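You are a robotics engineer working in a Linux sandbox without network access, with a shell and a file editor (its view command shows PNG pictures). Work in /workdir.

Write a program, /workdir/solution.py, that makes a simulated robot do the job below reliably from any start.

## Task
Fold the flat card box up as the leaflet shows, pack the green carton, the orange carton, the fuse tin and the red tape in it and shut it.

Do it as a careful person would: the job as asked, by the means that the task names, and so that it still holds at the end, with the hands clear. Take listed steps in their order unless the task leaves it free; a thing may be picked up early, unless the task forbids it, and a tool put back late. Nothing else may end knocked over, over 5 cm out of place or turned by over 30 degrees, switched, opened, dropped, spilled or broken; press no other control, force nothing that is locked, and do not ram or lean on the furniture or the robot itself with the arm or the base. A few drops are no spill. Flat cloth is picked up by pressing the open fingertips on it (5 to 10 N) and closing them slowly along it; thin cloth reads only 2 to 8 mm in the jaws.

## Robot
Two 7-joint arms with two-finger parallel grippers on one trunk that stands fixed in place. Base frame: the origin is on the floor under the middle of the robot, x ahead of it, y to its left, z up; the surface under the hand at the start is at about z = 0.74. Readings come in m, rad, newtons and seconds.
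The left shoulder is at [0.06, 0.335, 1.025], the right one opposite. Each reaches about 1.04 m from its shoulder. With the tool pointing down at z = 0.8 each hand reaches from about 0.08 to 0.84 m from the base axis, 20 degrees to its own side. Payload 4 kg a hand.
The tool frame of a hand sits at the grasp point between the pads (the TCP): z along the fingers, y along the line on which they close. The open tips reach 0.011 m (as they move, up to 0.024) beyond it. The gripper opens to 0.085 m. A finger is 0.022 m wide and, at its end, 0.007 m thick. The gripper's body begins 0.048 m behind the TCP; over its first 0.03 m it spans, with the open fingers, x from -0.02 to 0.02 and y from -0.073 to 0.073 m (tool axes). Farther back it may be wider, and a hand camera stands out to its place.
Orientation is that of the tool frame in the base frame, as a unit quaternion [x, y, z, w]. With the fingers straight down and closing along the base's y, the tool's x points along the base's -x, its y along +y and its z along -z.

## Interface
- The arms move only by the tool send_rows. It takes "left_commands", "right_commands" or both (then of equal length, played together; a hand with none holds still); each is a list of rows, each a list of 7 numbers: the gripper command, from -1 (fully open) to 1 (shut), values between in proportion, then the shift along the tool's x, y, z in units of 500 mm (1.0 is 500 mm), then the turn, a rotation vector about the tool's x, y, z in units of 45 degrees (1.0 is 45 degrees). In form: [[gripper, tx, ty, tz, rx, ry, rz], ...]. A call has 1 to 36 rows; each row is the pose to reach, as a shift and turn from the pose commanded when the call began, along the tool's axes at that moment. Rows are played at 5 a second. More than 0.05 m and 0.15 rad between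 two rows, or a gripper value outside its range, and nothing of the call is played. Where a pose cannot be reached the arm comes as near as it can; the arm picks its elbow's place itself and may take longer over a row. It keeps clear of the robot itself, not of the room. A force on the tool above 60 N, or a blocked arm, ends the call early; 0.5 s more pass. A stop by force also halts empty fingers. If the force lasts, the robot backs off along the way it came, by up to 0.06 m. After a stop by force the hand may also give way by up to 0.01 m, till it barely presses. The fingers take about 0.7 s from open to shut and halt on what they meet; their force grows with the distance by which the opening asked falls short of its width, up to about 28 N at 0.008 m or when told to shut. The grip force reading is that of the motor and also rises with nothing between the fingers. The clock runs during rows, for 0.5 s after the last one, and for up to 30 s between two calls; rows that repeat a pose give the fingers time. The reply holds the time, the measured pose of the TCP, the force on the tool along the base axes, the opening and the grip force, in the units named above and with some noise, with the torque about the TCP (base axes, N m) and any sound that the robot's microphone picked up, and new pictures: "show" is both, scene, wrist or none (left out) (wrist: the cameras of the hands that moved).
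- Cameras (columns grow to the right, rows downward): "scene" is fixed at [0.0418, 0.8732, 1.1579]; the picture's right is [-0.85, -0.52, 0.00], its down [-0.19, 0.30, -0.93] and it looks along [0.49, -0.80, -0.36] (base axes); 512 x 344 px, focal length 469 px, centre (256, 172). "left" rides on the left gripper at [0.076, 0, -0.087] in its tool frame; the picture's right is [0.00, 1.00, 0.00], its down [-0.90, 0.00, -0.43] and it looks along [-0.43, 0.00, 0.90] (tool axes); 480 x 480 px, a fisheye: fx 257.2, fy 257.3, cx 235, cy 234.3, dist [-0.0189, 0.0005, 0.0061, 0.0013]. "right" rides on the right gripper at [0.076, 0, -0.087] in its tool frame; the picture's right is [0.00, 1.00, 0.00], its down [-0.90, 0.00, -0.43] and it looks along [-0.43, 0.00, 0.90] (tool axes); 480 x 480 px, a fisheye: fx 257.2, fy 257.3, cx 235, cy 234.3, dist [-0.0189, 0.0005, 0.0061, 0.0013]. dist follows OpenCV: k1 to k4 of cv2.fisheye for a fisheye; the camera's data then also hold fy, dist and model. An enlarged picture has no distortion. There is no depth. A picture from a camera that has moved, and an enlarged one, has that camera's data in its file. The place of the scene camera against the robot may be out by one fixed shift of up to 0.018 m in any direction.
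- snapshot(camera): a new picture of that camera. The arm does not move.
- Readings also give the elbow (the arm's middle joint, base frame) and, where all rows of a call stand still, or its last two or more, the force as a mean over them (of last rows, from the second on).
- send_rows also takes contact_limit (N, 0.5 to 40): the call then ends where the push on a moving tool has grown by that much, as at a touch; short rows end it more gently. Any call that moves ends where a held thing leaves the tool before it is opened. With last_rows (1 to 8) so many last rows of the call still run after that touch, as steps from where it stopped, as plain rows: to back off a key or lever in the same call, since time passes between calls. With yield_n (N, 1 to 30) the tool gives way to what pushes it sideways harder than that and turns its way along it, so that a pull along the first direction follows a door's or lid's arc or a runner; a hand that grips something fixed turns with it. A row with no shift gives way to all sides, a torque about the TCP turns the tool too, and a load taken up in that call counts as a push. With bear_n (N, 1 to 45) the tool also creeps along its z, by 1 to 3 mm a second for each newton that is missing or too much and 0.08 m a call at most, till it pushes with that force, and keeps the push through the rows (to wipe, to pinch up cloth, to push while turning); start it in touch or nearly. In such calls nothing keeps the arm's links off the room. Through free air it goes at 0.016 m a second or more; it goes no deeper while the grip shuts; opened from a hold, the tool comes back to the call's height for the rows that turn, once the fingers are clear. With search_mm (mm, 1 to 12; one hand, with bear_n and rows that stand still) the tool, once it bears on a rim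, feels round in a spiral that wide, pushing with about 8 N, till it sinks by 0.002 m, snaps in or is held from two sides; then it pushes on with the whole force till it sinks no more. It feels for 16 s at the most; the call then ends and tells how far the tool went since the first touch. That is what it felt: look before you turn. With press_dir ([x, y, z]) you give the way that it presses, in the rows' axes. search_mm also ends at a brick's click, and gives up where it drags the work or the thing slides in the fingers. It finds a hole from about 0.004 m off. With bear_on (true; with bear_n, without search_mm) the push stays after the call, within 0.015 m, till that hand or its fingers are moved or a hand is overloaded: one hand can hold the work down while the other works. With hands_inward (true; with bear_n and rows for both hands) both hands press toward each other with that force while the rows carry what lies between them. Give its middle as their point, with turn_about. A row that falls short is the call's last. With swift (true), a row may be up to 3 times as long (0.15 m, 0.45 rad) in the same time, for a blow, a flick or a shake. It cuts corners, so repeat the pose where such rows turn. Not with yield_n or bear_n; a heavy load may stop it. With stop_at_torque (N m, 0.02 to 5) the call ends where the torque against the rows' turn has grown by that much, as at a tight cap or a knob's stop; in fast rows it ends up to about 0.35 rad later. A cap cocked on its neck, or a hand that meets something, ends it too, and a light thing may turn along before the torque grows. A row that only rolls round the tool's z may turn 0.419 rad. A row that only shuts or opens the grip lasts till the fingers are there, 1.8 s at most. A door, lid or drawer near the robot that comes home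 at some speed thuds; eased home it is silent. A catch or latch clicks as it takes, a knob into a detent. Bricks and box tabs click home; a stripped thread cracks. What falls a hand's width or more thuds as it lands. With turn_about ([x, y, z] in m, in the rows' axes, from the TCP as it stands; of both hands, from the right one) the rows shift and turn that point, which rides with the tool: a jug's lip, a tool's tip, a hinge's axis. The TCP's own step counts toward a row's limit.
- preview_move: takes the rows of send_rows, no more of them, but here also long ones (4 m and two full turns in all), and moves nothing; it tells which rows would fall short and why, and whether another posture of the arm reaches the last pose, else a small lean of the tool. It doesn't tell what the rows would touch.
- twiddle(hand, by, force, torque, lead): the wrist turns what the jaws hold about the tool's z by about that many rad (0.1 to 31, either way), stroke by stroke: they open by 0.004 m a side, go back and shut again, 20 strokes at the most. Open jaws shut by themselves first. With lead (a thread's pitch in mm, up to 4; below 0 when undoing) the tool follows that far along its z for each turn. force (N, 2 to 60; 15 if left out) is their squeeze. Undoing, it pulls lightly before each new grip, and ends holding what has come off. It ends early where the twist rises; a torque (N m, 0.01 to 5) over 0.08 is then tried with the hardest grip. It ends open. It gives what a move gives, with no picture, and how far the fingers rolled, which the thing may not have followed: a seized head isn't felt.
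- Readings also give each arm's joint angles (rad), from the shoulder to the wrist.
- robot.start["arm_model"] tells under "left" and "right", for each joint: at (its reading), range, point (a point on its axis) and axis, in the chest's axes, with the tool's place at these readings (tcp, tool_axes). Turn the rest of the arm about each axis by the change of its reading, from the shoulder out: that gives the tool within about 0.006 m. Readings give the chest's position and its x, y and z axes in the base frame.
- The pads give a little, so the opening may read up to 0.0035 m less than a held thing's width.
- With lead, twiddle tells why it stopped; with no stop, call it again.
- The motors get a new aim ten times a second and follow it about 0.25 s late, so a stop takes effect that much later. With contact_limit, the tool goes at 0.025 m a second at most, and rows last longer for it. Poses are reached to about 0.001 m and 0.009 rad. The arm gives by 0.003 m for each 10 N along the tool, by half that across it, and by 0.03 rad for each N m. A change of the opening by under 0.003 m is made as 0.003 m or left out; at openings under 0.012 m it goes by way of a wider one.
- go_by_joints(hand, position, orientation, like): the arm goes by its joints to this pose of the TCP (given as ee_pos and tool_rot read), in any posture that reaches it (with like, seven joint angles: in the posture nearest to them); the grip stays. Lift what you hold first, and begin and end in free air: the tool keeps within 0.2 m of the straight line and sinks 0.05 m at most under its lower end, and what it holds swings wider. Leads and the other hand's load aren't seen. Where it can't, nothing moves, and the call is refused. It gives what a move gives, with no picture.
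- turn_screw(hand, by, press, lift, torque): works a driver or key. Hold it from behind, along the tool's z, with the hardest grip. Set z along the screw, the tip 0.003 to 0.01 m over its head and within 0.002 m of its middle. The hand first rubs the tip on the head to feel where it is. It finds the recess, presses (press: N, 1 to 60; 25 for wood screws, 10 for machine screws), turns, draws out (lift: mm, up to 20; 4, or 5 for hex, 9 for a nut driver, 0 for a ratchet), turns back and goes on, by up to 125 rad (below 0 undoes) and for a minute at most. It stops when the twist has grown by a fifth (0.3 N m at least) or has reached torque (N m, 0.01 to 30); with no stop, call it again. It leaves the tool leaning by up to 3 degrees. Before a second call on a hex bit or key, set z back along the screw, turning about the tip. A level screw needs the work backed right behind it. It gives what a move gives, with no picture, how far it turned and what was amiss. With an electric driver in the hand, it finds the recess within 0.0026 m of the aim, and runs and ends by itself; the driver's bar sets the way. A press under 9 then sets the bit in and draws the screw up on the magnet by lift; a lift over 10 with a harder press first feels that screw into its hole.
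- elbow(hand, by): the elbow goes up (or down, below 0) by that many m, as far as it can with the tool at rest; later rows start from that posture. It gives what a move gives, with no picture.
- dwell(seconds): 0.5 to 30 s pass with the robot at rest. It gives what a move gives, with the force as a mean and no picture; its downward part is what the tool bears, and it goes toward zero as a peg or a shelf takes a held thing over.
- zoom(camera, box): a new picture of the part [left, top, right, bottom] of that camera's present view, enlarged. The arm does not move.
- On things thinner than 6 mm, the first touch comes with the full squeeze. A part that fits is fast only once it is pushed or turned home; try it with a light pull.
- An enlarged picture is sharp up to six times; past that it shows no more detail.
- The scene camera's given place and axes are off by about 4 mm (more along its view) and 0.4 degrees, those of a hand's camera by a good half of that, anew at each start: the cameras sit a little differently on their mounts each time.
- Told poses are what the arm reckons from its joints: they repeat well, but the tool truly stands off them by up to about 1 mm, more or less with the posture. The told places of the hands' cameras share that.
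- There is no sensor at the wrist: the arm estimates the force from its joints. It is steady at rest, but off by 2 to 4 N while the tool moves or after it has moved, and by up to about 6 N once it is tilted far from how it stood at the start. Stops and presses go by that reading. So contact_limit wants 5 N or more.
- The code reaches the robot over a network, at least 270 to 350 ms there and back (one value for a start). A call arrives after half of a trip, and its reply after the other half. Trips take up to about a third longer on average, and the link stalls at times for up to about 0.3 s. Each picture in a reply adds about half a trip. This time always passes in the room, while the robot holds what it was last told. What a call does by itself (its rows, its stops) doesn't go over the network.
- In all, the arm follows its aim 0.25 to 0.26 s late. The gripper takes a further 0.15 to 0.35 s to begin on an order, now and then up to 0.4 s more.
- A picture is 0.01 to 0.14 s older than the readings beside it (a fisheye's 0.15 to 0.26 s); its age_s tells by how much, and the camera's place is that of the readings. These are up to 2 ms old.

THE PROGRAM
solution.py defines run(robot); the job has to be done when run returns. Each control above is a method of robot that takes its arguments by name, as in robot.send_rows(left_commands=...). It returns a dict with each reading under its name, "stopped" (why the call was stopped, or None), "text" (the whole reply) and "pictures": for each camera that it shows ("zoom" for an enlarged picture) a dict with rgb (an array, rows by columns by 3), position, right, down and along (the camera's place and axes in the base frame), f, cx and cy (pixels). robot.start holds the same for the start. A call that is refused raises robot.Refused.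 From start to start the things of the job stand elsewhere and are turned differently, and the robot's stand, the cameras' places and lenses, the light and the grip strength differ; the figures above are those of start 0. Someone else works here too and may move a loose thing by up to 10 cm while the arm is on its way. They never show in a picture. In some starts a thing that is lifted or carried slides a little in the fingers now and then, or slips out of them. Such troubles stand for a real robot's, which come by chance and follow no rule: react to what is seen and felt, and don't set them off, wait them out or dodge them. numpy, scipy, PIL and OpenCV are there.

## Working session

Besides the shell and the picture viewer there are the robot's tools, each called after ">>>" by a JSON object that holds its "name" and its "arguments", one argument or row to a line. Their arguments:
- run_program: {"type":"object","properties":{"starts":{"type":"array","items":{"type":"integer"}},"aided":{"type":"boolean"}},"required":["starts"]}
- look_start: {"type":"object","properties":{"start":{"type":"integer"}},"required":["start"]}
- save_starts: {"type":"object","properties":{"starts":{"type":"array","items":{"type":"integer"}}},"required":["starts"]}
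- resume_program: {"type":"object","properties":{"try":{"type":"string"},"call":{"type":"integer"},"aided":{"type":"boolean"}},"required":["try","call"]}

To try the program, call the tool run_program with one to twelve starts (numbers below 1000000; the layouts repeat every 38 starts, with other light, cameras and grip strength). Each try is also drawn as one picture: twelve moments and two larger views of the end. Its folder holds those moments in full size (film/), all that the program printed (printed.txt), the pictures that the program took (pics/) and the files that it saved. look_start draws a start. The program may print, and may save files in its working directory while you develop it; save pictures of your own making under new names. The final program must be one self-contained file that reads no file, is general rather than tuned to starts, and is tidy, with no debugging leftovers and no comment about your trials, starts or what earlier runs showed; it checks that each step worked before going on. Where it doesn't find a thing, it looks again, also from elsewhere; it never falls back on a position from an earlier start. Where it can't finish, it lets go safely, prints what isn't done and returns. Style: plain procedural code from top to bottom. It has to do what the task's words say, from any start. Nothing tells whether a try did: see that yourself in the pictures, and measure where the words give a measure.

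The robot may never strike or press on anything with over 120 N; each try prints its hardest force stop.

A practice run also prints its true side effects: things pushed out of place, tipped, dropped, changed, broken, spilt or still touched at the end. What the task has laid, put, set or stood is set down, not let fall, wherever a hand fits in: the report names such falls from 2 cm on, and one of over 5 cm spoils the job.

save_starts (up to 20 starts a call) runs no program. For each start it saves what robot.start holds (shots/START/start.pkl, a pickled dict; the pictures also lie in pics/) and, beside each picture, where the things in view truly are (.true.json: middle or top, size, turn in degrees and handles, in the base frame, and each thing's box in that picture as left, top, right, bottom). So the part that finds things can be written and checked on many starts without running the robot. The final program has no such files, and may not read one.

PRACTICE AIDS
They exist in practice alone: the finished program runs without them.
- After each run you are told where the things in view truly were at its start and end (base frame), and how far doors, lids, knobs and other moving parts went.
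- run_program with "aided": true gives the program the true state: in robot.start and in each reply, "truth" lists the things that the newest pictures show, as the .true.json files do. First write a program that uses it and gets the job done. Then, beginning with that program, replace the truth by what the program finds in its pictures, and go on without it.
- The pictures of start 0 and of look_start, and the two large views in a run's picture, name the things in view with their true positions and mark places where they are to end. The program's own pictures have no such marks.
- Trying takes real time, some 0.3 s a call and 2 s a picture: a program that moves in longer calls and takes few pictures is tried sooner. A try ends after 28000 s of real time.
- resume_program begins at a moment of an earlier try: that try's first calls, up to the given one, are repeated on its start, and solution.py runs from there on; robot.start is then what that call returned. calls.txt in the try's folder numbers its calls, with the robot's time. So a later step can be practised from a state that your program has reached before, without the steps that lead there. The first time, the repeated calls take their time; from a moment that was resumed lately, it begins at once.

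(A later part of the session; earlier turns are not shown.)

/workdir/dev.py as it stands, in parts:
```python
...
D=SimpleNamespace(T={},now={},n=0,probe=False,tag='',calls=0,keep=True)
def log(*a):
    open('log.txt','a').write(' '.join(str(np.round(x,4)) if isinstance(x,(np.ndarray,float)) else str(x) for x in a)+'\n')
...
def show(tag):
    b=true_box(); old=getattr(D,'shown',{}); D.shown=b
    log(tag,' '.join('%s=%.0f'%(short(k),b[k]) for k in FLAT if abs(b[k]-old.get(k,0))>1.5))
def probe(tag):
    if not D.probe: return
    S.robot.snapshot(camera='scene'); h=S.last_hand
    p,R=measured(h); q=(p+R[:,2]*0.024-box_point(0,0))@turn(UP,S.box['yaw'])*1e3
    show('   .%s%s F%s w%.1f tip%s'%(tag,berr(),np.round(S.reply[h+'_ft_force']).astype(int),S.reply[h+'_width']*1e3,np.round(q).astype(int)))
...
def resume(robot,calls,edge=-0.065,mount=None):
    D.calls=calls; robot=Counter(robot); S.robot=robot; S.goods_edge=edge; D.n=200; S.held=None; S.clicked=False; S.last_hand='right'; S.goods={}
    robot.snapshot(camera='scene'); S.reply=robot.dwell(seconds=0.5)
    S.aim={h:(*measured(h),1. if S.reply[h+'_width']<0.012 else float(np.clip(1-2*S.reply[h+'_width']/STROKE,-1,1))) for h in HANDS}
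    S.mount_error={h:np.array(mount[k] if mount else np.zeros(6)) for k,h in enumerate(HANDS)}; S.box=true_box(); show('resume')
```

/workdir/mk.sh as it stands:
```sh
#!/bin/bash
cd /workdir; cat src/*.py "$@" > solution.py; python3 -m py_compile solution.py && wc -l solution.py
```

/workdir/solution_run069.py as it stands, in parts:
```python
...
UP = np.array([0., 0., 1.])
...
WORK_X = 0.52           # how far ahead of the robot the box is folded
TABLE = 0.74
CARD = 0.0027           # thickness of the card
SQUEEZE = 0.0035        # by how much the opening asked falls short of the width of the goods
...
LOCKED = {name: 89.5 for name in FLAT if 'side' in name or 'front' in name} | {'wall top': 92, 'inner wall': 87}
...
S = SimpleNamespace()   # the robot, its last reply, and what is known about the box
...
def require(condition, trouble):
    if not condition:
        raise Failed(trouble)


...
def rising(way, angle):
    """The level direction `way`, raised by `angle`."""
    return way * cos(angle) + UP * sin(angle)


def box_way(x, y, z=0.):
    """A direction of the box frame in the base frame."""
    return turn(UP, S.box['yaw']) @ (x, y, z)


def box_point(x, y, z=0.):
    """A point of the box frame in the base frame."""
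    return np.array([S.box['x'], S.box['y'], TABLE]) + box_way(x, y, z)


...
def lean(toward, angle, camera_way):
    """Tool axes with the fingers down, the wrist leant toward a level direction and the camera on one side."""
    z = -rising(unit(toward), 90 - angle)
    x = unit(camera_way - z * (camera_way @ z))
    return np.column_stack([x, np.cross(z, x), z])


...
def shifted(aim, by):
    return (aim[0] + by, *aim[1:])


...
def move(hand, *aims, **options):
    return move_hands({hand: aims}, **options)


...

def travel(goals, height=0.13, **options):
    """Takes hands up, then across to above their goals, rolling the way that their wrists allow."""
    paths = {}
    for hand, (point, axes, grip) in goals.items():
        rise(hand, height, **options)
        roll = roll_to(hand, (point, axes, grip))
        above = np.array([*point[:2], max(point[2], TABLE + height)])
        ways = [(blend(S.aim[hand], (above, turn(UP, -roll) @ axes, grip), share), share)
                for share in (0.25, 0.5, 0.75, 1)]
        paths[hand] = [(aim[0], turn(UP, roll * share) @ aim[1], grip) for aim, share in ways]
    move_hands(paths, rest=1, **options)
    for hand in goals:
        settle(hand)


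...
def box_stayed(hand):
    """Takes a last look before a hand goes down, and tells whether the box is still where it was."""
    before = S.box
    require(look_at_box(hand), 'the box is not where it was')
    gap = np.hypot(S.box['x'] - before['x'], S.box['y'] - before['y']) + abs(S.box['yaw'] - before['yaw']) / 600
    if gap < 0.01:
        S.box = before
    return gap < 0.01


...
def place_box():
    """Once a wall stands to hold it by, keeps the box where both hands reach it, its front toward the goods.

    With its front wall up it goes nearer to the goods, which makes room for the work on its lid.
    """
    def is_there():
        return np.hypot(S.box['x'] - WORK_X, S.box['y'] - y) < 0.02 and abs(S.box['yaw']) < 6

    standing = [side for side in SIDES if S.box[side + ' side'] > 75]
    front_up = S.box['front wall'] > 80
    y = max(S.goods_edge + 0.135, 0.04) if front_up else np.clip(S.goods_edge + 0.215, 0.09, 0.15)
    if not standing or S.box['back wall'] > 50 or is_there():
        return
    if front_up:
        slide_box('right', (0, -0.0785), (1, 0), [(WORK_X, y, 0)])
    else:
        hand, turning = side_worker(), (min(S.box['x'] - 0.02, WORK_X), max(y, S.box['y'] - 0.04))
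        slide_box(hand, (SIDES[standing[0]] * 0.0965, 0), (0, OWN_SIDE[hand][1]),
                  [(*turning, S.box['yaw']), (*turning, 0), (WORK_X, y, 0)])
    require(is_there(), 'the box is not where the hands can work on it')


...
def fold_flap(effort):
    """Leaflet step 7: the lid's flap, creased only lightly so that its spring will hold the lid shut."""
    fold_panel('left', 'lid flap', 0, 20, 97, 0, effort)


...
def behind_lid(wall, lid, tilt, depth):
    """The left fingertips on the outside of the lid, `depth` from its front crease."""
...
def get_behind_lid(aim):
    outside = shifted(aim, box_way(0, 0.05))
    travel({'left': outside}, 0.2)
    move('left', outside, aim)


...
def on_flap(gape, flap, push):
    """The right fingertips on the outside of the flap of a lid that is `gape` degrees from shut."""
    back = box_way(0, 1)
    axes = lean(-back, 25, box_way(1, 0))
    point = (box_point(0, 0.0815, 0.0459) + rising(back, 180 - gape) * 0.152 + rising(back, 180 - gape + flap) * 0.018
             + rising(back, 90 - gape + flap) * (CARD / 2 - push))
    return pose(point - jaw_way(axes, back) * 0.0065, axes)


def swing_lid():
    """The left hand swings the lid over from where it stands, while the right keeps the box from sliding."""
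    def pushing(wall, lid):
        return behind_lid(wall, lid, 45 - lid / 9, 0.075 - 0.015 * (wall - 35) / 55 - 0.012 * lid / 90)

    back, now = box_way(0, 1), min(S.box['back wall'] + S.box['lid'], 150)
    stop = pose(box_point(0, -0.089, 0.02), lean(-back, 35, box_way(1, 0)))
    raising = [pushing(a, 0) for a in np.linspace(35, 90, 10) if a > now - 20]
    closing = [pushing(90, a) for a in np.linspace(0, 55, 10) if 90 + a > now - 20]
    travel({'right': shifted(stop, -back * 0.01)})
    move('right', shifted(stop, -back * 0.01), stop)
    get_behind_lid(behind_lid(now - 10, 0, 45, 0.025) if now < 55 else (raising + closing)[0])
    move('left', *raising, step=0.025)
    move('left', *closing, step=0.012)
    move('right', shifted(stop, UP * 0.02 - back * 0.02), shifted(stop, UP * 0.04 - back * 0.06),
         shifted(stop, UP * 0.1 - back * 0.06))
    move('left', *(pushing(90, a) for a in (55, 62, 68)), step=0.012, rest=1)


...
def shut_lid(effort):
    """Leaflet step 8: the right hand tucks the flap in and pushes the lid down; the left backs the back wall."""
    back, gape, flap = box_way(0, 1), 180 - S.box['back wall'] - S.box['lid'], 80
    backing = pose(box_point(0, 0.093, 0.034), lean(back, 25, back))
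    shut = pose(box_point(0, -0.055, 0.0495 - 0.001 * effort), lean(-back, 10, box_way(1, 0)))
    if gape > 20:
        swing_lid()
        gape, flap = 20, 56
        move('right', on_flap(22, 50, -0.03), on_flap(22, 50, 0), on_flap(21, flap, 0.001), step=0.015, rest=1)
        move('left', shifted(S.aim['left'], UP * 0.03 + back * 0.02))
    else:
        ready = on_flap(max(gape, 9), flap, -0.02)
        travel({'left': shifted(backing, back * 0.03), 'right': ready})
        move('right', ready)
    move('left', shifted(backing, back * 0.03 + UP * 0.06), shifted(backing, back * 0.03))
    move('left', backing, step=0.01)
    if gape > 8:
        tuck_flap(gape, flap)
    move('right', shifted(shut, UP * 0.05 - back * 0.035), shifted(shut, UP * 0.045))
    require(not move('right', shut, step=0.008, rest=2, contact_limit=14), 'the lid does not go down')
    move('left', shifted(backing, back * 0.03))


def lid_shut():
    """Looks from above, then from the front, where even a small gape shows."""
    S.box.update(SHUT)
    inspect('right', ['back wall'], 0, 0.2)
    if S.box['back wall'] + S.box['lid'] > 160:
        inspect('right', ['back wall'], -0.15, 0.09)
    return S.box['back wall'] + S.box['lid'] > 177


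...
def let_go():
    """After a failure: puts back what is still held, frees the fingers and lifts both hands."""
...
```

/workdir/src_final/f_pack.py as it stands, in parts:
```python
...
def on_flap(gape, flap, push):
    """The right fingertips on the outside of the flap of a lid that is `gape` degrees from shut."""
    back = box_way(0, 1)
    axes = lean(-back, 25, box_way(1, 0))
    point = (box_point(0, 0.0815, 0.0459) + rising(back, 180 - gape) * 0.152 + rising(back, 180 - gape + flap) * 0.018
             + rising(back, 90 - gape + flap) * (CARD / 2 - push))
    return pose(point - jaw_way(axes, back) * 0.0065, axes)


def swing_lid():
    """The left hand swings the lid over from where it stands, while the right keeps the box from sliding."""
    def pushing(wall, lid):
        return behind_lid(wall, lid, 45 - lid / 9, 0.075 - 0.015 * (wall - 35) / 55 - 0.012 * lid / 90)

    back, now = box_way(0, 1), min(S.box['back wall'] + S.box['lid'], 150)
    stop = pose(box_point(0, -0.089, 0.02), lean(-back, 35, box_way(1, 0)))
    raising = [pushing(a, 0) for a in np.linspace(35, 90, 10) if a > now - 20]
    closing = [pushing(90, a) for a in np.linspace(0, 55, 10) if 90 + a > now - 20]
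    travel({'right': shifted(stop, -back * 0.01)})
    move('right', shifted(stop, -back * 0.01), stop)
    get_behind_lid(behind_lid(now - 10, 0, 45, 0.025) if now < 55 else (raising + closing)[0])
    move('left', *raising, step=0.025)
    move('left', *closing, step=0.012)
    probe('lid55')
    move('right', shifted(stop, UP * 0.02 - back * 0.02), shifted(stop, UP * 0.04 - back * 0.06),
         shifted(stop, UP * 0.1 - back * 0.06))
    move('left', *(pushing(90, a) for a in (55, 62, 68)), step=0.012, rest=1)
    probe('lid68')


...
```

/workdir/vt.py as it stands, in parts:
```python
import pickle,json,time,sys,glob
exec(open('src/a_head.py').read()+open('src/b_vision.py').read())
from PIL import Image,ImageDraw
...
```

```bash
cd /workdir; cat sub.py; cat > ed1.py <<'E'
def sub(f,a,b):
    s=open(f).read(); assert s.count(a)==1,(f,a,s.count(a)); open(f,'w').write(s.replace(a,b))
sub('src/d_motion.py','''    paths = {}
    for hand, (point, axes, grip) in goals.items():
''','''    paths = {}
    if S.box and S.box['lid'] > 20 and lid_gape() > 20:
        height = max(height, OVER_LID)
    for hand, (point, axes, grip) in goals.items():
''')
sub('src/d_motion.py','''def travel(goals''','''def lid_gape():
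    return 180 - S.box['back wall'] - S.box['lid']


def travel(goals''')
sub('src/a_head.py','''TABLE = 0.74
''','''OVER_LID = 0.26         # height at which a hand clears the lid while it stands upright
TABLE = 0.74
''')
sub('src/d_motion.py','''        S.box = before
''','''        S.box = {**before, 'x': (before['x'] + S.box['x']) / 2, 'y': (before['y'] + S.box['y']) / 2}
''')
sub('src/e_fold.py',"S.box['back wall'] > 50 or","lid_gape() < 65 or")
sub('src/e_fold.py',"0, 20, 97, 0, effort","0, 20, 100, 0, effort")
sub('src/f_pack.py','''    axes = lean(-back, 25, box_way(1, 0))
    point = (box_point(0, 0.0815, 0.0459) + rising(back, 180 - gape) * 0.152 + rising(back, 180 - gape + flap) * 0.018
''','''    axes, lever = lean(-back, 25, box_way(1, 0)), np.interp(flap, (70, 100), (0.029, 0.018))
    point = (box_point(0, 0.0815, 0.0459) + rising(back, 180 - gape) * 0.152 + rising(back, 180 - gape + flap) * lever
''')
sub('src/f_pack.py',"min(S.box['back wall'] + S.box['lid'], 150)","min(180 - lid_gape(), 150)")
sub('src/f_pack.py','''    move('right', shifted(stop, -back * 0.01), stop)
''','''    move('right', shifted(stop, UP * 0.045 - back * 0.01), rest=1)
    require(not move('right', shifted(stop, -back * 0.01), step=0.01, contact_limit=10), 'the box is in the way')
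    move('right', stop)
''')
sub('src/f_pack.py',"box_way(0, 1), 180 - S.box['back wall'] - S.box['lid'], 80","box_way(0, 1), lid_gape(), 80")
sub('src/f_pack.py','''0, 0.2)
    if S.box['back wall'] + S.box['lid'] > 160:''','''0, 0.22)
    if lid_gape() < 20:''')
sub('src/f_pack.py',"return S.box['back wall'] + S.box['lid'] > 177","return lid_gape() < 3")
E
python3 ed1.py
cat > x8.py <<'E'
def run(robot):
    resume(robot,376,-0.13)
    S.goods_edge=S.box['y']-0.135
    S.box.update(LOCKED)
    D.probe=True
    try: shut_lid(1)
    except Failed as e: let_go()
    show('after')
    log(lid_shut())
    show('end')
E
./mk.sh dev.py x8.py
```

```text
def sub(p,*pairs):
    s=open(p).read()
    for a,b in pairs:
        assert s.count(a)==1,(p,a,s.count(a)); s=s.replace(a,b)
    open(p,'w').write(s)
1472 solution.py
```

>>> {"name": "resume_program", "arguments": {
  "try": "071_start770",
  "call": 376,
  "aided": true
}}

```text
start 770: the program ran to its end; ended at 947 s after 35 calls; force stops 0; side effects: none; picture: runs/073_start770/film.png
truly, at the start (base frame, m): flat card box middle [0.431, 0.107, 0.741], turned 38.0 degrees; green carton middle [0.426, -0.366, 0.765], turned -72.0 degrees; flat card box inside top [0.43, 0.108, 0.743], turned 38.0 degrees; orange carton middle [0.346, -0.392, 0.763], turned -72.0 degrees; fuse tin middle [0.39, -0.255, 0.761], turned -162.0 degrees; red tape middle [0.31, -0.281, 0.76], turned -162.0 degrees; flat card box left front ear middle [0.402, -0.05, 0.741], turned to -0.0 degrees (shut 90.0, open 0.0); flat card box left side middle [0.336, 0.034, 0.741], turned to 0.0 degrees (shut 90.0, open 0.0); flat card box front wall middle [0.494, 0.024, 0.741], turned to -0.0 degrees (shut 90.0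, open 0.0); flat card box wall top middle [0.51, 0.004, 0.741], turned to -0.0 degrees (shut 90.0, open 0.0); flat card box inner wall middle [0.526, -0.016, 0.741], turned to 0.0 degrees (shut 90.0, open 0.0); flat card box left back ear middle [0.273, 0.117, 0.741], turned to 0.0 degrees (shut 90.0, open 0.0); flat card box back wall middle [0.367, 0.19, 0.741], turned to -0.0 degrees (shut 90.0, open 0.0); small goods board middle [0.367, -0.321, 0.745], turned -162.0 degrees; flat card box right front ear middle [0.59, 0.095, 0.741], turned to -0.0 degrees (shut 90.0, open 0.0); flat card box right side middle [0.525, 0.18, 0.741], turned to 0.0 degrees (shut 90.0, open 0.0)
truly, at the end (base frame, m): flat card box middle [0.513, -0.077, 0.741], turned -1.0 degrees; green carton middle [0.473, -0.041, 0.757], turned -2.0 degrees; flat card box inside top [0.513, -0.075, 0.743], turned -1.0 degrees; orange carton middle [0.556, -0.043, 0.755], turned -1.0 degrees; fuse tin middle [0.472, -0.104, 0.753], turned -74.0 degrees; red tape middle [0.552, -0.106, 0.752], turned -73.0 degrees; flat card box lid flap middle [0.514, 0.04, 0.937], turned to 46.5 degrees (shut 90.0, open 0.0); flat card box lid middle [0.514, 0.045, 0.847], turned to 44.2 degrees (shut 90.0, open 0.0); flat card box left lid wing middle [0.425, 0.029, 0.852], turned to 98.9 degrees (shut 90.0, open 0.0); flat card box right lid wing middle [0.604, 0.028, 0.852], turned to 98.2 degrees (shut 90.0, open 0.0); flat card box back wall middle [0.514, 0.022, 0.756], turned to 41.1 degrees (shut 90.0, open 0.0); flat card box left back ear middle [0.443, 0.0, 0.763], turned to 94.7 degrees (shut 90.0, open 0.0); flat card box right back ear middle [0.584, -0.001, 0.763], turned to 95.0 degrees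 (shut 90.0, open 0.0); flat card box left side middle [0.417, -0.076, 0.764], turned to 91.7 degrees (shut 90.0, open 0.0); flat card box right side middle [0.609, -0.077, 0.764], turned to 91.7 degrees (shut 90.0, open 0.0); flat card box wall top middle [0.513, -0.155, 0.786], turned to 93.3 degrees (shut 90.0, open 0.0)
truly, parts that move: flat card box left front ear turns from 90 (shut) to 0 (open) degrees: -0 at the start, -0 to -0 on the way, -0 at the end; flat card box left side turns from 90 (shut) to 0 (open) degrees: 0 at the start, 0 to 91.7 on the way, 91.7 at the end; flat card box front wall turns from 90 (shut) to 0 (open) degrees: -0 at the start, -0 to 90.6 on the way, 89.4 at the end; flat card box wall top turns from 90 (shut) to 0 (open) degrees: -0 at the start, -0 to 93.3 on the way, 93.3 at the end; flat card box inner wall turns from 90 (shut) to 0 (open) degrees: 0 at the start, 0 to 85.8 on the way, 85.8 at the end; flat card box left back ear turns from 90 (shut) to 0 (open) degrees: 0 at the start, 0 to 104.6 on the way, 94.7 at the end; flat card box back wall turns from 90 (shut) to 0 (open) degrees: -0 at the start, -0 to 68.7 on the way, 41.1 at the end; flat card box right front ear turns from 90 (shut) to 0 (open) degrees: -0 at the start, -0 to -0 on the way, -0 at the end
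```

>>> {"name": "resume_program", "arguments": {
  "try": "069_start770",
  "call": 365,
  "aided": true
}}

```text
start 770: the program ran to its end; ended at 925 s after 33 calls; force stops 0; side effects: none; picture: runs/074_start770/film.png
truly, at the start (base frame, m): flat card box middle [0.431, 0.107, 0.741], turned 38.0 degrees; green carton middle [0.426, -0.366, 0.765], turned -72.0 degrees; flat card box inside top [0.43, 0.108, 0.743], turned 38.0 degrees; orange carton middle [0.346, -0.392, 0.763], turned -72.0 degrees; fuse tin middle [0.39, -0.255, 0.761], turned -162.0 degrees; red tape middle [0.31, -0.281, 0.76], turned -162.0 degrees; flat card box left front ear middle [0.402, -0.05, 0.741], turned to -0.0 degrees (shut 90.0, open 0.0); flat card box left side middle [0.336, 0.034, 0.741], turned to 0.0 degrees (shut 90.0, open 0.0); flat card box front wall middle [0.494, 0.024, 0.741], turned to -0.0 degrees (shut 90.0, open 0.0); flat card box wall top middle [0.51, 0.004, 0.741], turned to -0.0 degrees (shut 90.0, open 0.0); flat card box inner wall middle [0.526, -0.016, 0.741], turned to 0.0 degrees (shut 90.0, open 0.0); flat card box left back ear middle [0.273, 0.117, 0.741], turned to 0.0 degrees (shut 90.0, open 0.0); flat card box back wall middle [0.367, 0.19, 0.741], turned to -0.0 degrees (shut 90.0, open 0.0); small goods board middle [0.367, -0.321, 0.745], turned -162.0 degrees; flat card box right front ear middle [0.59, 0.095, 0.741], turned to -0.0 degrees (shut 90.0, open 0.0); flat card box right side middle [0.525, 0.18, 0.741], turned to 0.0 degrees (shut 90.0, open 0.0)
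truly, at the end (base frame, m): flat card box middle [0.51, 0.011, 0.741], turned 1.0 degrees; green carton middle [0.47, 0.041, 0.757], turned 1.0 degrees; flat card box inside top [0.51, 0.013, 0.743], turned 1.0 degrees; orange carton middle [0.551, 0.043, 0.755], turned 1.0 degrees; fuse tin middle [0.471, -0.018, 0.753], turned -70.0 degrees; red tape middle [0.55, -0.018, 0.752], turned -72.0 degrees; flat card box lid flap middle [0.508, 0.093, 0.935], turned to 67.1 degrees (shut 90.0, open 0.0); flat card box lid middle [0.507, 0.116, 0.853], turned to 43.6 degrees (shut 90.0, open 0.0); flat card box right lid wing middle [0.597, 0.101, 0.854], turned to 98.1 degrees (shut 90.0, open 0.0); flat card box left lid wing middle [0.418, 0.096, 0.854], turned to 97.0 degrees (shut 90.0, open 0.0); flat card box back wall middle [0.507, 0.107, 0.759], turned to 50.4 degrees (shut 90.0, open 0.0); flat card box right back ear middle [0.579, 0.091, 0.764], turned to 89.3 degrees (shut 90.0, open 0.0); flat card box left back ear middle [0.437, 0.088, 0.764], turned to 89.3 degrees (shut 90.0, open 0.0); flat card box wall top middle [0.511, -0.068, 0.786], turned to 93.4 degrees (shut 90.0, open 0.0); flat card box right side middle [0.606, 0.013, 0.764], turned to 89.6 degrees (shut 90.0, open 0.0); flat card box left side middle [0.413, 0.009, 0.764], turned to 89.6 degrees (shut 90.0, open 0.0)
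truly, parts that move: flat card box left front ear turns from 90 (shut) to 0 (open) degrees: -0 at the start, -0 to -0 on the way, -0 at the end; flat card box left side turns from 90 (shut) to 0 (open) degrees: 0 at the start, 0 to 89.6 on the way, 89.6 at the end; flat card box front wall turns from 90 (shut) to 0 (open) degrees: -0 at the start, -0 to 89.4 on the way, 89.4 at the end; flat card box wall top turns from 90 (shut) to 0 (open) degrees: -0 at the start, -0 to 93.4 on the way, 93.4 at the end; flat card box inner wall turns from 90 (shut) to 0 (open) degrees: 0 at the start, 0 to 85.8 on the way, 85.7 at the end; flat card box left back ear turns from 90 (shut) to 0 (open) degrees: 0 at the start, 0 to 95.6 on the way, 89.3 at the end; flat card box back wall turns from 90 (shut) to 0 (open) degrees: -0 at the start, -0 to 90.8 on the way, 50.4 at the end; flat card box right front ear turns from 90 (shut) to 0 (open) degrees: -0 at the start, -0 to -0 on the way, -0 at the end
```

```bash
cd /workdir; cat runs/073_start770/log.txt runs/074_start770/log.txt | cut -c1-200
```

```text
resume WT=93 BW=53 lid=55 LF=27 LS=90 LBE=88 LLW=97 RS=90 RBE=89 RLW=98
   .lid55e(-9.0,13.0,3.0) F[-4 28 37] w0.0 tip[ 11  27 121] FW=91 IW=86 BW=66 lid=62 LBE=98 LLW=104 RBE=98 RLW=105
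   .lid68e(-2.0,68.0,2.0) F[-2 -1  1] w0.0 tip[ 0  0 85] BW=69 lid=61 LBE=104 RBE=104
   .backede(-3.4,82.6,1.3) F[-1  0 -1] w0.0 tip[ 0 93 34] BW=52 lid=55 LF=50 LS=92 LBE=95 LLW=99 RS=92 RBE=95 RLW=98
   .folde(-3.0,83.0,2.0) F[-2  1 -2] w0.0 tip[  0 -60  77] 
   .tucke(-3.4,82.6,1.3) F[ 0  3 -2] w0.0 tip[  0 -64  47] 
   .freee(-3.4,82.6,1.3) F[-2  2 -2] w0.0 tip[  0 -86  48] 
   .downe(-3.4,82.6,1.3) F[-1  0  0] w0.0 tip[  0 -55  48] BW=49 lid=51
after 
  look201 r 0.57/0.76 e(1.3,-0.2,0.3)  BW46/41 lid38/44 LF51/46
False
end BW=41 lid=44 LF=46
resume FW=89 WT=93 IW=86 BW=32 LF=40 LS=90 LBE=95 RS=90 RBE=96
   .lid55e(0.2,-0.4,-0.2) F[-1  0  1] w0.0 tip[ 0 10 98] BW=91 lid=54 LLW=97 RLW=98
   .lid68e(0.2,3.6,-0.2) F[-3  0  0] w0.0 tip[ 0 -1 85] lid=65
   .backede(1.2,-1.4,-0.2) F[-1  2  0] w0.0 tip[ 0 94 34] lid=70 LF=52
   .folde(0.2,-0.4,-0.2) F[-3 -5  2] w0.0 tip[  0 -63  76] BW=85 lid=73 LF=115 RBE=94
   .tucke(1.2,-0.4,-0.2) F[-1 -2  1] w0.0 tip[ -1 -66  47] BW=87 lid=78 LF=121 LBE=89 RBE=89
   .freee(1.2,3.6,-0.2) F[ 0  2 -1] w0.0 tip[  0 -87  48] BW=85 LF=86
   .downe(0.4,22.8,-0.5) F[0 2 0] w0.0 tip[  0 -55  48] BW=59 lid=44 LF=67
after BW=50
  look201 r 0.61/0.72 e(0.7,-0.5,0.3)  BW46/50 lid50/44 LF55/67
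False
end 
```

```bash
cd /workdir; cat > ed2.py <<'E'
from sub import sub
sub('src/f_pack.py',('''    axes, lever = lean(-back, 25, box_way(1, 0)), np.interp(flap, (70, 100), (0.029, 0.018))
    point = (box_point(0, 0.0815, 0.0459) + rising(back, 180 - gape) * 0.152 + rising(back, 180 - gape + flap) * lever
''','''    axes = lean(-back, 25, box_way(1, 0))
    point = (box_point(0, 0.0815, 0.0459) + rising(back, 180 - gape) * 0.152 + rising(back, 180 - gape + flap) * 0.018
'''),
('''    back, now = box_way(0, 1), min(180 - lid_gape(), 150)
''','''    back = box_way(0, 1)
'''),
('''    raising = [pushing(a, 0) for a in np.linspace(35, 90, 10) if a > now - 20]
    closing = [pushing(90, a) for a in np.linspace(0, 55, 10) if 90 + a > now - 20]
''',''),
('''    get_behind_lid(behind_lid(now - 10, 0, 45, 0.025) if now < 55 else (raising + closing)[0])
    move('left', *raising, step=0.025)
    move('left', *closing, step=0.012)
    probe('lid55')
''','''    if S.box['lid'] < 20:
        get_behind_lid(behind_lid(S.box['back wall'] - 10, 0, 45, 0.025))
        move('left', *(pushing(a, 0) for a in np.linspace(35, 90, 10) if a > S.box['back wall'] - 20), step=0.025)
        move('left', *(pushing(90, a) for a in np.linspace(0, 55, 10)), step=0.012)
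        last = [pushing(90, a) for a in (55, 62, 68)]
    else:
        get_behind_lid(behind_lid(40, 0, 45, 0.165))
        move('left', *(behind_lid(a, 0, 45, 0.165) for a in np.linspace(40, 92, 8)), step=0.008)
        probe('wall')
        move('left', behind_lid(92, 0, 45, 0.151), behind_lid(92, 60, 42, 0.146), behind_lid(90, 68, 40, 0.12), step=0.006)
        probe('corner')
        last = [pushing(90, 68)]
        move('left', *last, step=0.012)
    probe('lid55')
'''),
('''    move('left', *(pushing(90, a) for a in (55, 62, 68)), step=0.012, rest=1)
''','''    move('left', *last, step=0.012, rest=1)
'''))
E
python3 ed2.py; ./mk.sh dev.py x8.py; tail -2 runs/072_start770/calls.txt
```

```text
1480 solution.py
384 905.8 s send_rows
385 906.1 s snapshot
```

>>> {"name": "resume_program", "arguments": {
  "try": "072_start770",
  "call": 385,
  "aided": true
}}

```text
start 770: the program ran to its end; ended at 946 s after 21 calls; force stops 2, the hardest at 68 N; side effects: none; picture: runs/075_start770/film.png
truly, at the start (base frame, m): flat card box middle [0.431, 0.107, 0.741], turned 38.0 degrees; green carton middle [0.426, -0.366, 0.765], turned -72.0 degrees; flat card box inside top [0.43, 0.108, 0.743], turned 38.0 degrees; orange carton middle [0.346, -0.392, 0.763], turned -72.0 degrees; fuse tin middle [0.39, -0.255, 0.761], turned -162.0 degrees; red tape middle [0.31, -0.281, 0.76], turned -162.0 degrees; flat card box left front ear middle [0.402, -0.05, 0.741], turned to -0.0 degrees (shut 90.0, open 0.0); flat card box left side middle [0.336, 0.034, 0.741], turned to 0.0 degrees (shut 90.0, open 0.0); flat card box front wall middle [0.494, 0.024, 0.741], turned to -0.0 degrees (shut 90.0, open 0.0); flat card box wall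 top middle [0.51, 0.004, 0.741], turned to -0.0 degrees (shut 90.0, open 0.0); flat card box inner wall middle [0.526, -0.016, 0.741], turned to 0.0 degrees (shut 90.0, open 0.0); flat card box left back ear middle [0.273, 0.117, 0.741], turned to 0.0 degrees (shut 90.0, open 0.0); flat card box back wall middle [0.367, 0.19, 0.741], turned to -0.0 degrees (shut 90.0, open 0.0); small goods board middle [0.367, -0.321, 0.745], turned -162.0 degrees; flat card box right front ear middle [0.59, 0.095, 0.741], turned to -0.0 degrees (shut 90.0, open 0.0); flat card box right side middle [0.525, 0.18, 0.741], turned to 0.0 degrees (shut 90.0, open 0.0)
truly, at the end (base frame, m): flat card box middle [0.529, -0.043, 0.741], turned 2.0 degrees; green carton middle [0.488, -0.053, 0.757], turned 11.0 degrees; flat card box inside top [0.529, -0.041, 0.743], turned 2.0 degrees; orange carton middle [0.573, -0.043, 0.755], turned -7.0 degrees; fuse tin middle [0.492, -0.095, 0.753], turned -71.0 degrees; red tape middle [0.57, -0.089, 0.752], turned -71.0 degrees; flat card box lid flap middle [0.527, -0.001, 0.931], turned to 44.0 degrees (shut 90.0, open 0.0); flat card box lid middle [0.526, 0.04, 0.85], turned to 55.4 degrees (shut 90.0, open 0.0); flat card box left lid wing middle [0.437, 0.02, 0.847], turned to 97.0 degrees (shut 90.0, open 0.0); flat card box right lid wing middle [0.616, 0.027, 0.847], turned to 98.0 degrees (shut 90.0, open 0.0); flat card box back wall middle [0.525, 0.052, 0.76], turned to 53.7 degrees (shut 90.0, open 0.0); flat card box left back ear middle [0.455, 0.031, 0.764], turned to 94.7 degrees (shut 90.0, open 0.0); flat card box right back ear middle [0.597, 0.036, 0.764], turned to 95.2 degrees (shut 90.0, open 0.0); flat card box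 wall top middle [0.532, -0.121, 0.786], turned to 93.8 degrees (shut 90.0, open 0.0); flat card box left side middle [0.433, -0.046, 0.764], turned to 89.7 degrees (shut 90.0, open 0.0); flat card box right side middle [0.626, -0.039, 0.764], turned to 89.7 degrees (shut 90.0, open 0.0)
truly, parts that move: flat card box left front ear turns from 90 (shut) to 0 (open) degrees: -0 at the start, -0 to -0 on the way, -0 at the end; flat card box left side turns from 90 (shut) to 0 (open) degrees: 0 at the start, 0 to 89.8 on the way, 89.7 at the end; flat card box front wall turns from 90 (shut) to 0 (open) degrees: -0 at the start, -0 to 90.6 on the way, 89.4 at the end; flat card box wall top turns from 90 (shut) to 0 (open) degrees: -0 at the start, -0 to 94 on the way, 93.8 at the end; flat card box inner wall turns from 90 (shut) to 0 (open) degrees: 0 at the start, 0 to 85.8 on the way, 85.3 at the end; flat card box left back ear turns from 90 (shut) to 0 (open) degrees: 0 at the start, 0 to 108.9 on the way, 94.7 at the end; flat card box back wall turns from 90 (shut) to 0 (open) degrees: -0 at the start, -0 to 91.3 on the way, 53.7 at the end; flat card box right front ear turns from 90 (shut) to 0 (open) degrees: -0 at the start, -0 to -0 on the way, -0 at the end
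```

```bash
cd /workdir; cat runs/075_start770/log.txt | grep -v elbow | cut -c1-200
```

```text
resume WT=94 BW=52 lid=54 LF=45 LS=90 LBE=95 LLW=97 RS=90 RBE=95 RLW=98
   .walle(-1.0,2.0,0.0) F[-1  1 -1] w0.0 tip[-1 90 25] FW=89 IW=85 BW=87
   .cornere(-4.0,8.0,0.0) F[-2 17  3] w0.0 tip[ 2 74 59] BW=91 LBE=109 RBE=109
  FAILED stopped in row 6 (left hand): the force on the tool passed its limit at 62 N (the readings are from after the stop); the commanded pose is now the measured one call 391
     > stopped in row 6 (left hand): the force on the tool passed its limit at 62 N (the readings are from after the stop); the commanded pose is now the measured one
after BW=62 lid=56 LBE=95 RBE=95
  look201 r 0.53/0.85 e(1.3,-0.3,0.1)  BW54/54 lid55/55 LF43/44
False
end BW=54
```

```bash
cd /workdir; ls runs/075_start770/pics; python3 - <<'E'
from PIL import Image
import glob
fs=sorted(glob.glob('runs/075_start770/pics/*scene.png'))
M=Image.new('RGB',(500*len(fs),500))
for i,f in enumerate(fs): M.paste(Image.open(f).crop((190,60,390,260)).resize((500,500),Image.LANCZOS),(500*i,0))
M.save('m775.png')
E
```

```text
440_right.json
440_right.png
441_scene.json
441_scene.png
452_scene.json
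452_scene.png
454_scene.json
454_scene.png
461_right.json
461_right.png
```

View /workdir/m775.png

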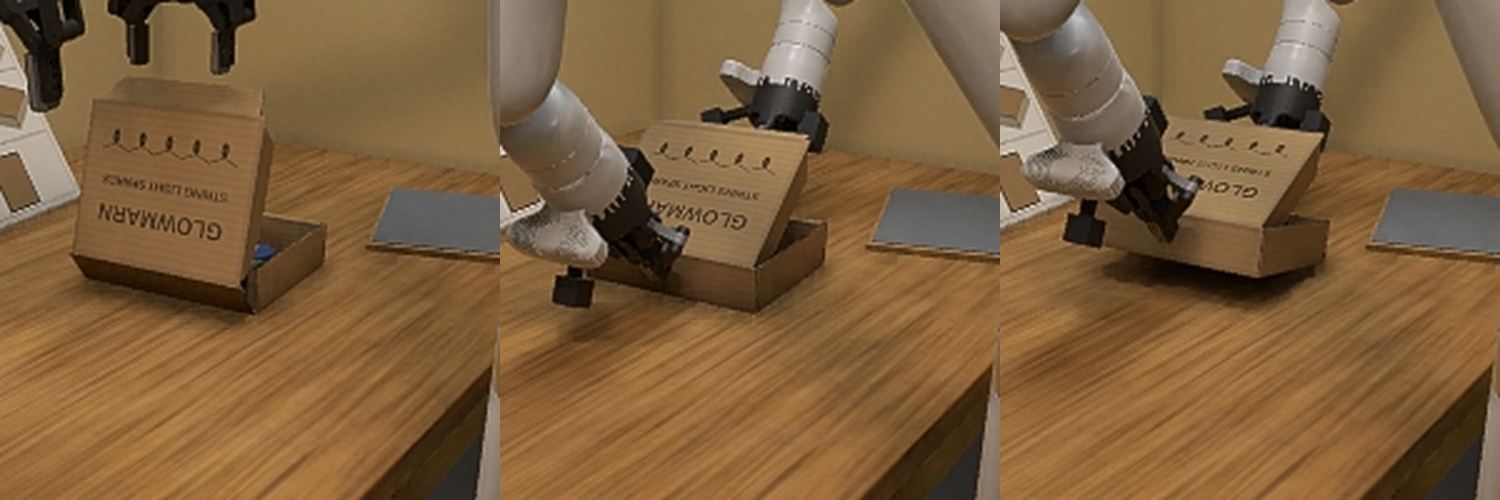

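```bash
cd /workdir; cat > ed3.py <<'E'
from sub import sub
sub('src/f_pack.py',('''        get_behind_lid(behind_lid(40, 0, 45, 0.165))
        move('left', *(behind_lid(a, 0, 45, 0.165) for a in np.linspace(40, 92, 8)), step=0.008)
        probe('wall')
        move('left', behind_lid(92, 0, 45, 0.151), behind_lid(92, 60, 42, 0.146), behind_lid(90, 68, 40, 0.12), step=0.006)
        probe('corner')
        last = [pushing(90, 68)]
        move('left', *last, step=0.012)
''','''        get_behind_lid(behind_lid(35, 45, 45, 0.127))
        move('left', *(behind_lid(a, 54, 45 - (a - 35) / 3, 0.127) for a in np.linspace(35, 92, 8)), step=0.008)
        probe('wall')
        last = [behind_lid(90, 68, 22, 0.122)]
        move('left', *last, step=0.004)
'''))
E
python3 ed3.py; ./mk.sh dev.py x8.py
```

```text
1478 solution.py
```

>>> {"name": "resume_program", "arguments": {
  "try": "072_start770",
  "call": 385,
  "aided": true
}}

```text
start 770: the program ran to its end; ended at 965 s after 36 calls; force stops 0; side effects: none; picture: runs/076_start770/film.png
truly, at the start (base frame, m): flat card box middle [0.431, 0.107, 0.741], turned 38.0 degrees; green carton middle [0.426, -0.366, 0.765], turned -72.0 degrees; flat card box inside top [0.43, 0.108, 0.743], turned 38.0 degrees; orange carton middle [0.346, -0.392, 0.763], turned -72.0 degrees; fuse tin middle [0.39, -0.255, 0.761], turned -162.0 degrees; red tape middle [0.31, -0.281, 0.76], turned -162.0 degrees; flat card box left front ear middle [0.402, -0.05, 0.741], turned to -0.0 degrees (shut 90.0, open 0.0); flat card box left side middle [0.336, 0.034, 0.741], turned to 0.0 degrees (shut 90.0, open 0.0); flat card box front wall middle [0.494, 0.024, 0.741], turned to -0.0 degrees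 (shut 90.0, open 0.0); flat card box wall top middle [0.51, 0.004, 0.741], turned to -0.0 degrees (shut 90.0, open 0.0); flat card box inner wall middle [0.526, -0.016, 0.741], turned to 0.0 degrees (shut 90.0, open 0.0); flat card box left back ear middle [0.273, 0.117, 0.741], turned to 0.0 degrees (shut 90.0, open 0.0); flat card box back wall middle [0.367, 0.19, 0.741], turned to -0.0 degrees (shut 90.0, open 0.0); small goods board middle [0.367, -0.321, 0.745], turned -162.0 degrees; flat card box right front ear middle [0.59, 0.095, 0.741], turned to -0.0 degrees (shut 90.0, open 0.0); flat card box right side middle [0.525, 0.18, 0.741], turned to 0.0 degrees (shut 90.0, open 0.0)
truly, at the end (base frame, m): flat card box middle [0.518, -0.047, 0.741], turned 5.0 degrees; green carton middle [0.475, -0.016, 0.757], turned 4.0 degrees; flat card box inside top [0.518, -0.045, 0.743], turned 5.0 degrees; orange carton middle [0.557, -0.009, 0.755], turned 5.0 degrees; fuse tin middle [0.481, -0.078, 0.753], turned -68.0 degrees; red tape middle [0.56, -0.072, 0.752], turned -67.0 degrees; flat card box lid flap middle [0.514, -0.002, 0.935], turned to 20.4 degrees (shut 90.0, open 0.0); flat card box lid middle [0.511, 0.036, 0.85], turned to 56.5 degrees (shut 90.0, open 0.0); flat card box right lid wing middle [0.602, 0.027, 0.847], turned to 97.7 degrees (shut 90.0, open 0.0); flat card box left lid wing middle [0.423, 0.011, 0.847], turned to 97.0 degrees (shut 90.0, open 0.0); flat card box back wall middle [0.51, 0.048, 0.76], turned to 53.3 degrees (shut 90.0, open 0.0); flat card box right back ear middle [0.582, 0.038, 0.764], turned to 88.7 degrees (shut 90.0, open 0.0); flat card box left back ear middle [0.44, 0.026, 0.764], turned to 88.4 degrees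 (shut 90.0, open 0.0); flat card box wall top middle [0.525, -0.125, 0.786], turned to 94.0 degrees (shut 90.0, open 0.0); flat card box right side middle [0.614, -0.038, 0.764], turned to 89.8 degrees (shut 90.0, open 0.0); flat card box left side middle [0.422, -0.055, 0.764], turned to 89.8 degrees (shut 90.0, open 0.0)
truly, parts that move: flat card box left front ear turns from 90 (shut) to 0 (open) degrees: -0 at the start, -0 to -0 on the way, -0 at the end; flat card box left side turns from 90 (shut) to 0 (open) degrees: 0 at the start, 0 to 89.8 on the way, 89.8 at the end; flat card box front wall turns from 90 (shut) to 0 (open) degrees: -0 at the start, -0 to 89.4 on the way, 89.4 at the end; flat card box wall top turns from 90 (shut) to 0 (open) degrees: -0 at the start, -0 to 94 on the way, 94 at the end; flat card box inner wall turns from 90 (shut) to 0 (open) degrees: 0 at the start, 0 to 85.1 on the way, 85.1 at the end; flat card box left back ear turns from 90 (shut) to 0 (open) degrees: 0 at the start, 0 to 94.7 on the way, 88.4 at the end; flat card box back wall turns from 90 (shut) to 0 (open) degrees: -0 at the start, -0 to 87.4 on the way, 53.3 at the end; flat card box right front ear turns from 90 (shut) to 0 (open) degrees: -0 at the start, -0 to -0 on the way, -0 at the end
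```

```bash
cd /workdir; cat runs/076_start770/log.txt | grep -v elbow | cut -c1-200
```

```text
resume WT=94 BW=52 lid=54 LF=45 LS=90 LBE=95 LLW=97 RS=90 RBE=95 RLW=98
   .walle(0.0,0.0,0.0) F[-1  0  1] w0.0 tip[ 0 70 56] FW=89 IW=85 BW=85 lid=66
   .lid55e(0.0,1.0,0.0) F[-2  2  4] w0.0 tip[ 0 65 56] BW=87 lid=68
   .lid68e(0.0,1.0,0.0) F[0 0 2] w0.0 tip[ 0 65 55] lid=71
   .backede(-1.0,3.0,0.0) F[-2  0  0] w0.0 tip[ 0 93 34] lid=76 LBE=90 RBE=90
   .folde(-1.0,3.0,0.0) F[-2  0 -2] w0.0 tip[ -1 -59  76] lid=83
   .tucke(-1.0,3.0,0.0) F[-1  2  7] w0.0 tip[  0 -62  51] lid=92 LF=-2
   .freee(-2.0,23.0,-1.0) F[-2  4  6] w0.0 tip[  0 -82  51] 
   .downe(-2.0,27.0,0.0) F[-3 -2  5] w0.0 tip[ -1 -54  51] LF=6
after 
  look201 r 0.41/0.83 e(1.3,-0.4,0.0)  BW70/53 lid41/56 LF46/20
False
end BW=53 lid=56 LF=20
```

```bash
cd /workdir; tail -2 runs/074_start770/calls.txt; cat > x8.py <<'E'
def run(robot):
    resume(robot,376,-0.13)
    S.goods_edge=S.box['y']-0.135
    S.box.update(LOCKED)
    D.probe=True
    try: shut_lid(0)
    except Failed as e: let_go()
    show('after')
    log(lid_shut())
    S.robot.dwell(seconds=20); probe('late')
    show('end')
E
./mk.sh dev.py x8.py
```

```text
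397 924.2 s send_rows
398 924.5 s snapshot
1479 solution.py
```

>>> {"name": "resume_program", "arguments": {
  "try": "074_start770",
  "call": 398,
  "aided": true
}}

```text
start 770: the program ran to its end; ended at 1009 s after 38 calls; force stops 0; side effects: none; picture: runs/077_start770/film.png
truly, at the start (base frame, m): flat card box middle [0.431, 0.107, 0.741], turned 38.0 degrees; green carton middle [0.426, -0.366, 0.765], turned -72.0 degrees; flat card box inside top [0.43, 0.108, 0.743], turned 38.0 degrees; orange carton middle [0.346, -0.392, 0.763], turned -72.0 degrees; fuse tin middle [0.39, -0.255, 0.761], turned -162.0 degrees; red tape middle [0.31, -0.281, 0.76], turned -162.0 degrees; flat card box left front ear middle [0.402, -0.05, 0.741], turned to -0.0 degrees (shut 90.0, open 0.0); flat card box left side middle [0.336, 0.034, 0.741], turned to 0.0 degrees (shut 90.0, open 0.0); flat card box front wall middle [0.494, 0.024, 0.741], turned to -0.0 degrees (shut 90.0, open 0.0); flat card box wall top middle [0.51, 0.004, 0.741], turned to -0.0 degrees (shut 90.0, open 0.0); flat card box inner wall middle [0.526, -0.016, 0.741], turned to 0.0 degrees (shut 90.0, open 0.0); flat card box left back ear middle [0.273, 0.117, 0.741], turned to 0.0 degrees (shut 90.0, open 0.0); flat card box back wall middle [0.367, 0.19, 0.741], turned to -0.0 degrees (shut 90.0, open 0.0); small goods board middle [0.367, -0.321, 0.745], turned -162.0 degrees; flat card box right front ear middle [0.59, 0.095, 0.741], turned to -0.0 degrees (shut 90.0, open 0.0); flat card box right side middle [0.525, 0.18, 0.741], turned to 0.0 degrees (shut 90.0, open 0.0)
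truly, at the end (base frame, m): flat card box middle [0.51, -0.009, 0.741], turned 1.0 degrees; green carton middle [0.471, 0.021, 0.757], turned 2.0 degrees; flat card box inside top [0.51, -0.008, 0.743], turned 1.0 degrees; orange carton middle [0.551, 0.023, 0.755], turned 2.0 degrees; fuse tin middle [0.471, -0.039, 0.753], turned -70.0 degrees; red tape middle [0.55, -0.038, 0.752], turned -71.0 degrees; flat card box lid flap middle [0.508, 0.073, 0.934], turned to 69.3 degrees (shut 90.0, open 0.0); flat card box lid middle [0.507, 0.096, 0.853], turned to 44.0 degrees (shut 90.0, open 0.0); flat card box right lid wing middle [0.597, 0.081, 0.854], turned to 97.7 degrees (shut 90.0, open 0.0); flat card box left lid wing middle [0.418, 0.076, 0.854], turned to 97.0 degrees (shut 90.0, open 0.0); flat card box back wall middle [0.508, 0.087, 0.759], turned to 50.1 degrees (shut 90.0, open 0.0); flat card box right back ear middle [0.579, 0.071, 0.764], turned to 89.2 degrees (shut 90.0, open 0.0); flat card box left back ear middle [0.437, 0.067, 0.764], turned to 89.2 degrees (shut 90.0, open 0.0); flat card box wall top middle [0.512, -0.088, 0.786], turned to 93.4 degrees (shut 90.0, open 0.0); flat card box right side middle [0.607, -0.007, 0.764], turned to 89.6 degrees (shut 90.0, open 0.0); flat card box left side middle [0.413, -0.012, 0.764], turned to 89.6 degrees (shut 90.0, open 0.0)
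truly, parts that move: flat card box left front ear turns from 90 (shut) to 0 (open) degrees: -0 at the start, -0 to -0 on the way, -0 at the end; flat card box left side turns from 90 (shut) to 0 (open) degrees: 0 at the start, 0 to 89.6 on the way, 89.6 at the end; flat card box front wall turns from 90 (shut) to 0 (open) degrees: -0 at the start, -0 to 89.4 on the way, 89.4 at the end; flat card box wall top turns from 90 (shut) to 0 (open) degrees: -0 at the start, -0 to 93.4 on the way, 93.4 at the end; flat card box inner wall turns from 90 (shut) to 0 (open) degrees: 0 at the start, 0 to 85.8 on the way, 85.7 at the end; flat card box left back ear turns from 90 (shut) to 0 (open) degrees: 0 at the start, 0 to 95.6 on the way, 89.2 at the end; flat card box back wall turns from 90 (shut) to 0 (open) degrees: -0 at the start, -0 to 90.8 on the way, 50.1 at the end; flat card box right front ear turns from 90 (shut) to 0 (open) degrees: -0 at the start, -0 to -0 on the way, -0 at the end
```

>>> {"name": "resume_program", "arguments": {
  "try": "066_start36",
  "call": 331,
  "aided": true
}}

```text
start 36: the program ran to its end; ended at 925 s after 37 calls; force stops 0; side effects: none; picture: runs/078_start36/film.png
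truly, at the start (base frame, m): flat card box middle [0.436, 0.038, 0.741], turned -102.0 degrees; green carton middle [0.341, -0.297, 0.765], turned 163.0 degrees; flat card box inside top [0.438, 0.038, 0.743], turned -102.0 degrees; orange carton middle [0.365, -0.216, 0.763], turned 163.0 degrees; fuse tin middle [0.453, -0.33, 0.761], turned 73.0 degrees; red tape middle [0.477, -0.249, 0.76], turned 73.0 degrees; small goods board middle [0.412, -0.274, 0.745], turned 73.0 degrees; flat card box back wall middle [0.538, 0.017, 0.741], turned to -0.0 degrees (shut 90.0, open 0.0); flat card box left back ear middle [0.562, 0.133, 0.741], turned to 0.0 degrees (shut 90.0, open 0.0); flat card box lid middle [0.635, -0.004, 0.741], turned to 0.0 degrees (shut 90.0, open 0.0); flat card box left side middle [0.461, 0.155, 0.741], turned to 0.0 degrees (shut 90.0, open 0.0); flat card box left lid wing middle [0.66, 0.102, 0.741], turned to 0.0 degrees (shut 90.0, open 0.0); flat card box right back ear middle [0.513, -0.1, 0.741], turned to 0.0 degrees (shut 90.0, open 0.0); flat card box right lid wing middle [0.615, -0.111, 0.741], turned to 0.0 degrees (shut 90.0, open 0.0); flat card box right side middle [0.411, -0.078, 0.741], turned to 0.0 degrees (shut 90.0, open 0.0); flat card box lid flap middle [0.727, -0.024, 0.741], turned to 0.0 degrees (shut 90.0, open 0.0)
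truly, at the end (base frame, m): flat card box middle [0.512, 0.029, 0.741], turned 1.0 degrees; green carton middle [0.473, 0.061, 0.757], turned -180.0 degrees; flat card box inside top [0.512, 0.031, 0.743], turned 1.0 degrees; orange carton middle [0.554, 0.061, 0.755], turned -179.0 degrees; fuse tin middle [0.473, 0.0, 0.753], turned 166.0 degrees; red tape middle [0.552, 0.0, 0.752], turned 166.0 degrees; flat card box wall top middle [0.513, -0.05, 0.786], turned to 93.7 degrees (shut 90.0, open 0.0); flat card box front wall middle [0.513, -0.053, 0.764], turned to 89.4 degrees (shut 90.0, open 0.0); flat card box lid flap middle [0.513, -0.041, 0.769], turned to 87.0 degrees (shut 90.0, open 0.0); flat card box inner wall middle [0.513, -0.046, 0.764], turned to 85.4 degrees (shut 90.0, open 0.0); flat card box right front ear middle [0.581, -0.049, 0.764], turned to 89.6 degrees (shut 90.0, open 0.0); flat card box left front ear middle [0.445, -0.05, 0.764], turned to 89.6 degrees (shut 90.0, open 0.0); flat card box lid middle [0.512, 0.036, 0.787], turned to 92.4 degrees (shut 90.0, open 0.0); flat card box right lid wing middle [0.602, 0.034, 0.77], turned to 98.2 degrees (shut 90.0, open 0.0); flat card box left lid wing middle [0.422, 0.032, 0.77], turned to 97.0 degrees (shut 90.0, open 0.0); flat card box right side middle [0.609, 0.03, 0.764], turned to 89.6 degrees (shut 90.0, open 0.0)
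truly, parts that move: flat card box back wall turns from 90 (shut) to 0 (open) degrees: -0 at the start, -0.2 to 90.8 on the way, 87.2 at the end; flat card box left back ear turns from 90 (shut) to 0 (open) degrees: 0 at the start, -78.4 to 172 on the way, 89.4 at the end; flat card box lid turns from 90 (shut) to 0 (open) degrees: 0 at the start, -1 to 92.4 on the way, 92.4 at the end; flat card box left side turns from 90 (shut) to 0 (open) degrees: 0 at the start, 0 to 160.8 on the way, 89.6 at the end; flat card box left lid wing turns from 90 (shut) to 0 (open) degrees: 0 at the start, 0 to 172 on the way, 97 at the end; flat card box right back ear turns from 90 (shut) to 0 (open) degrees: 0 at the start, -76.1 to 172 on the way, 89.4 at the end; flat card box right lid wing turns from 90 (shut) to 0 (open) degrees: 0 at the start, 0 to 172 on the way, 98.2 at the end; flat card box right side turns from 90 (shut) to 0 (open) degrees: 0 at the start, 0 to 160.2 on the way, 89.6 at the end
```

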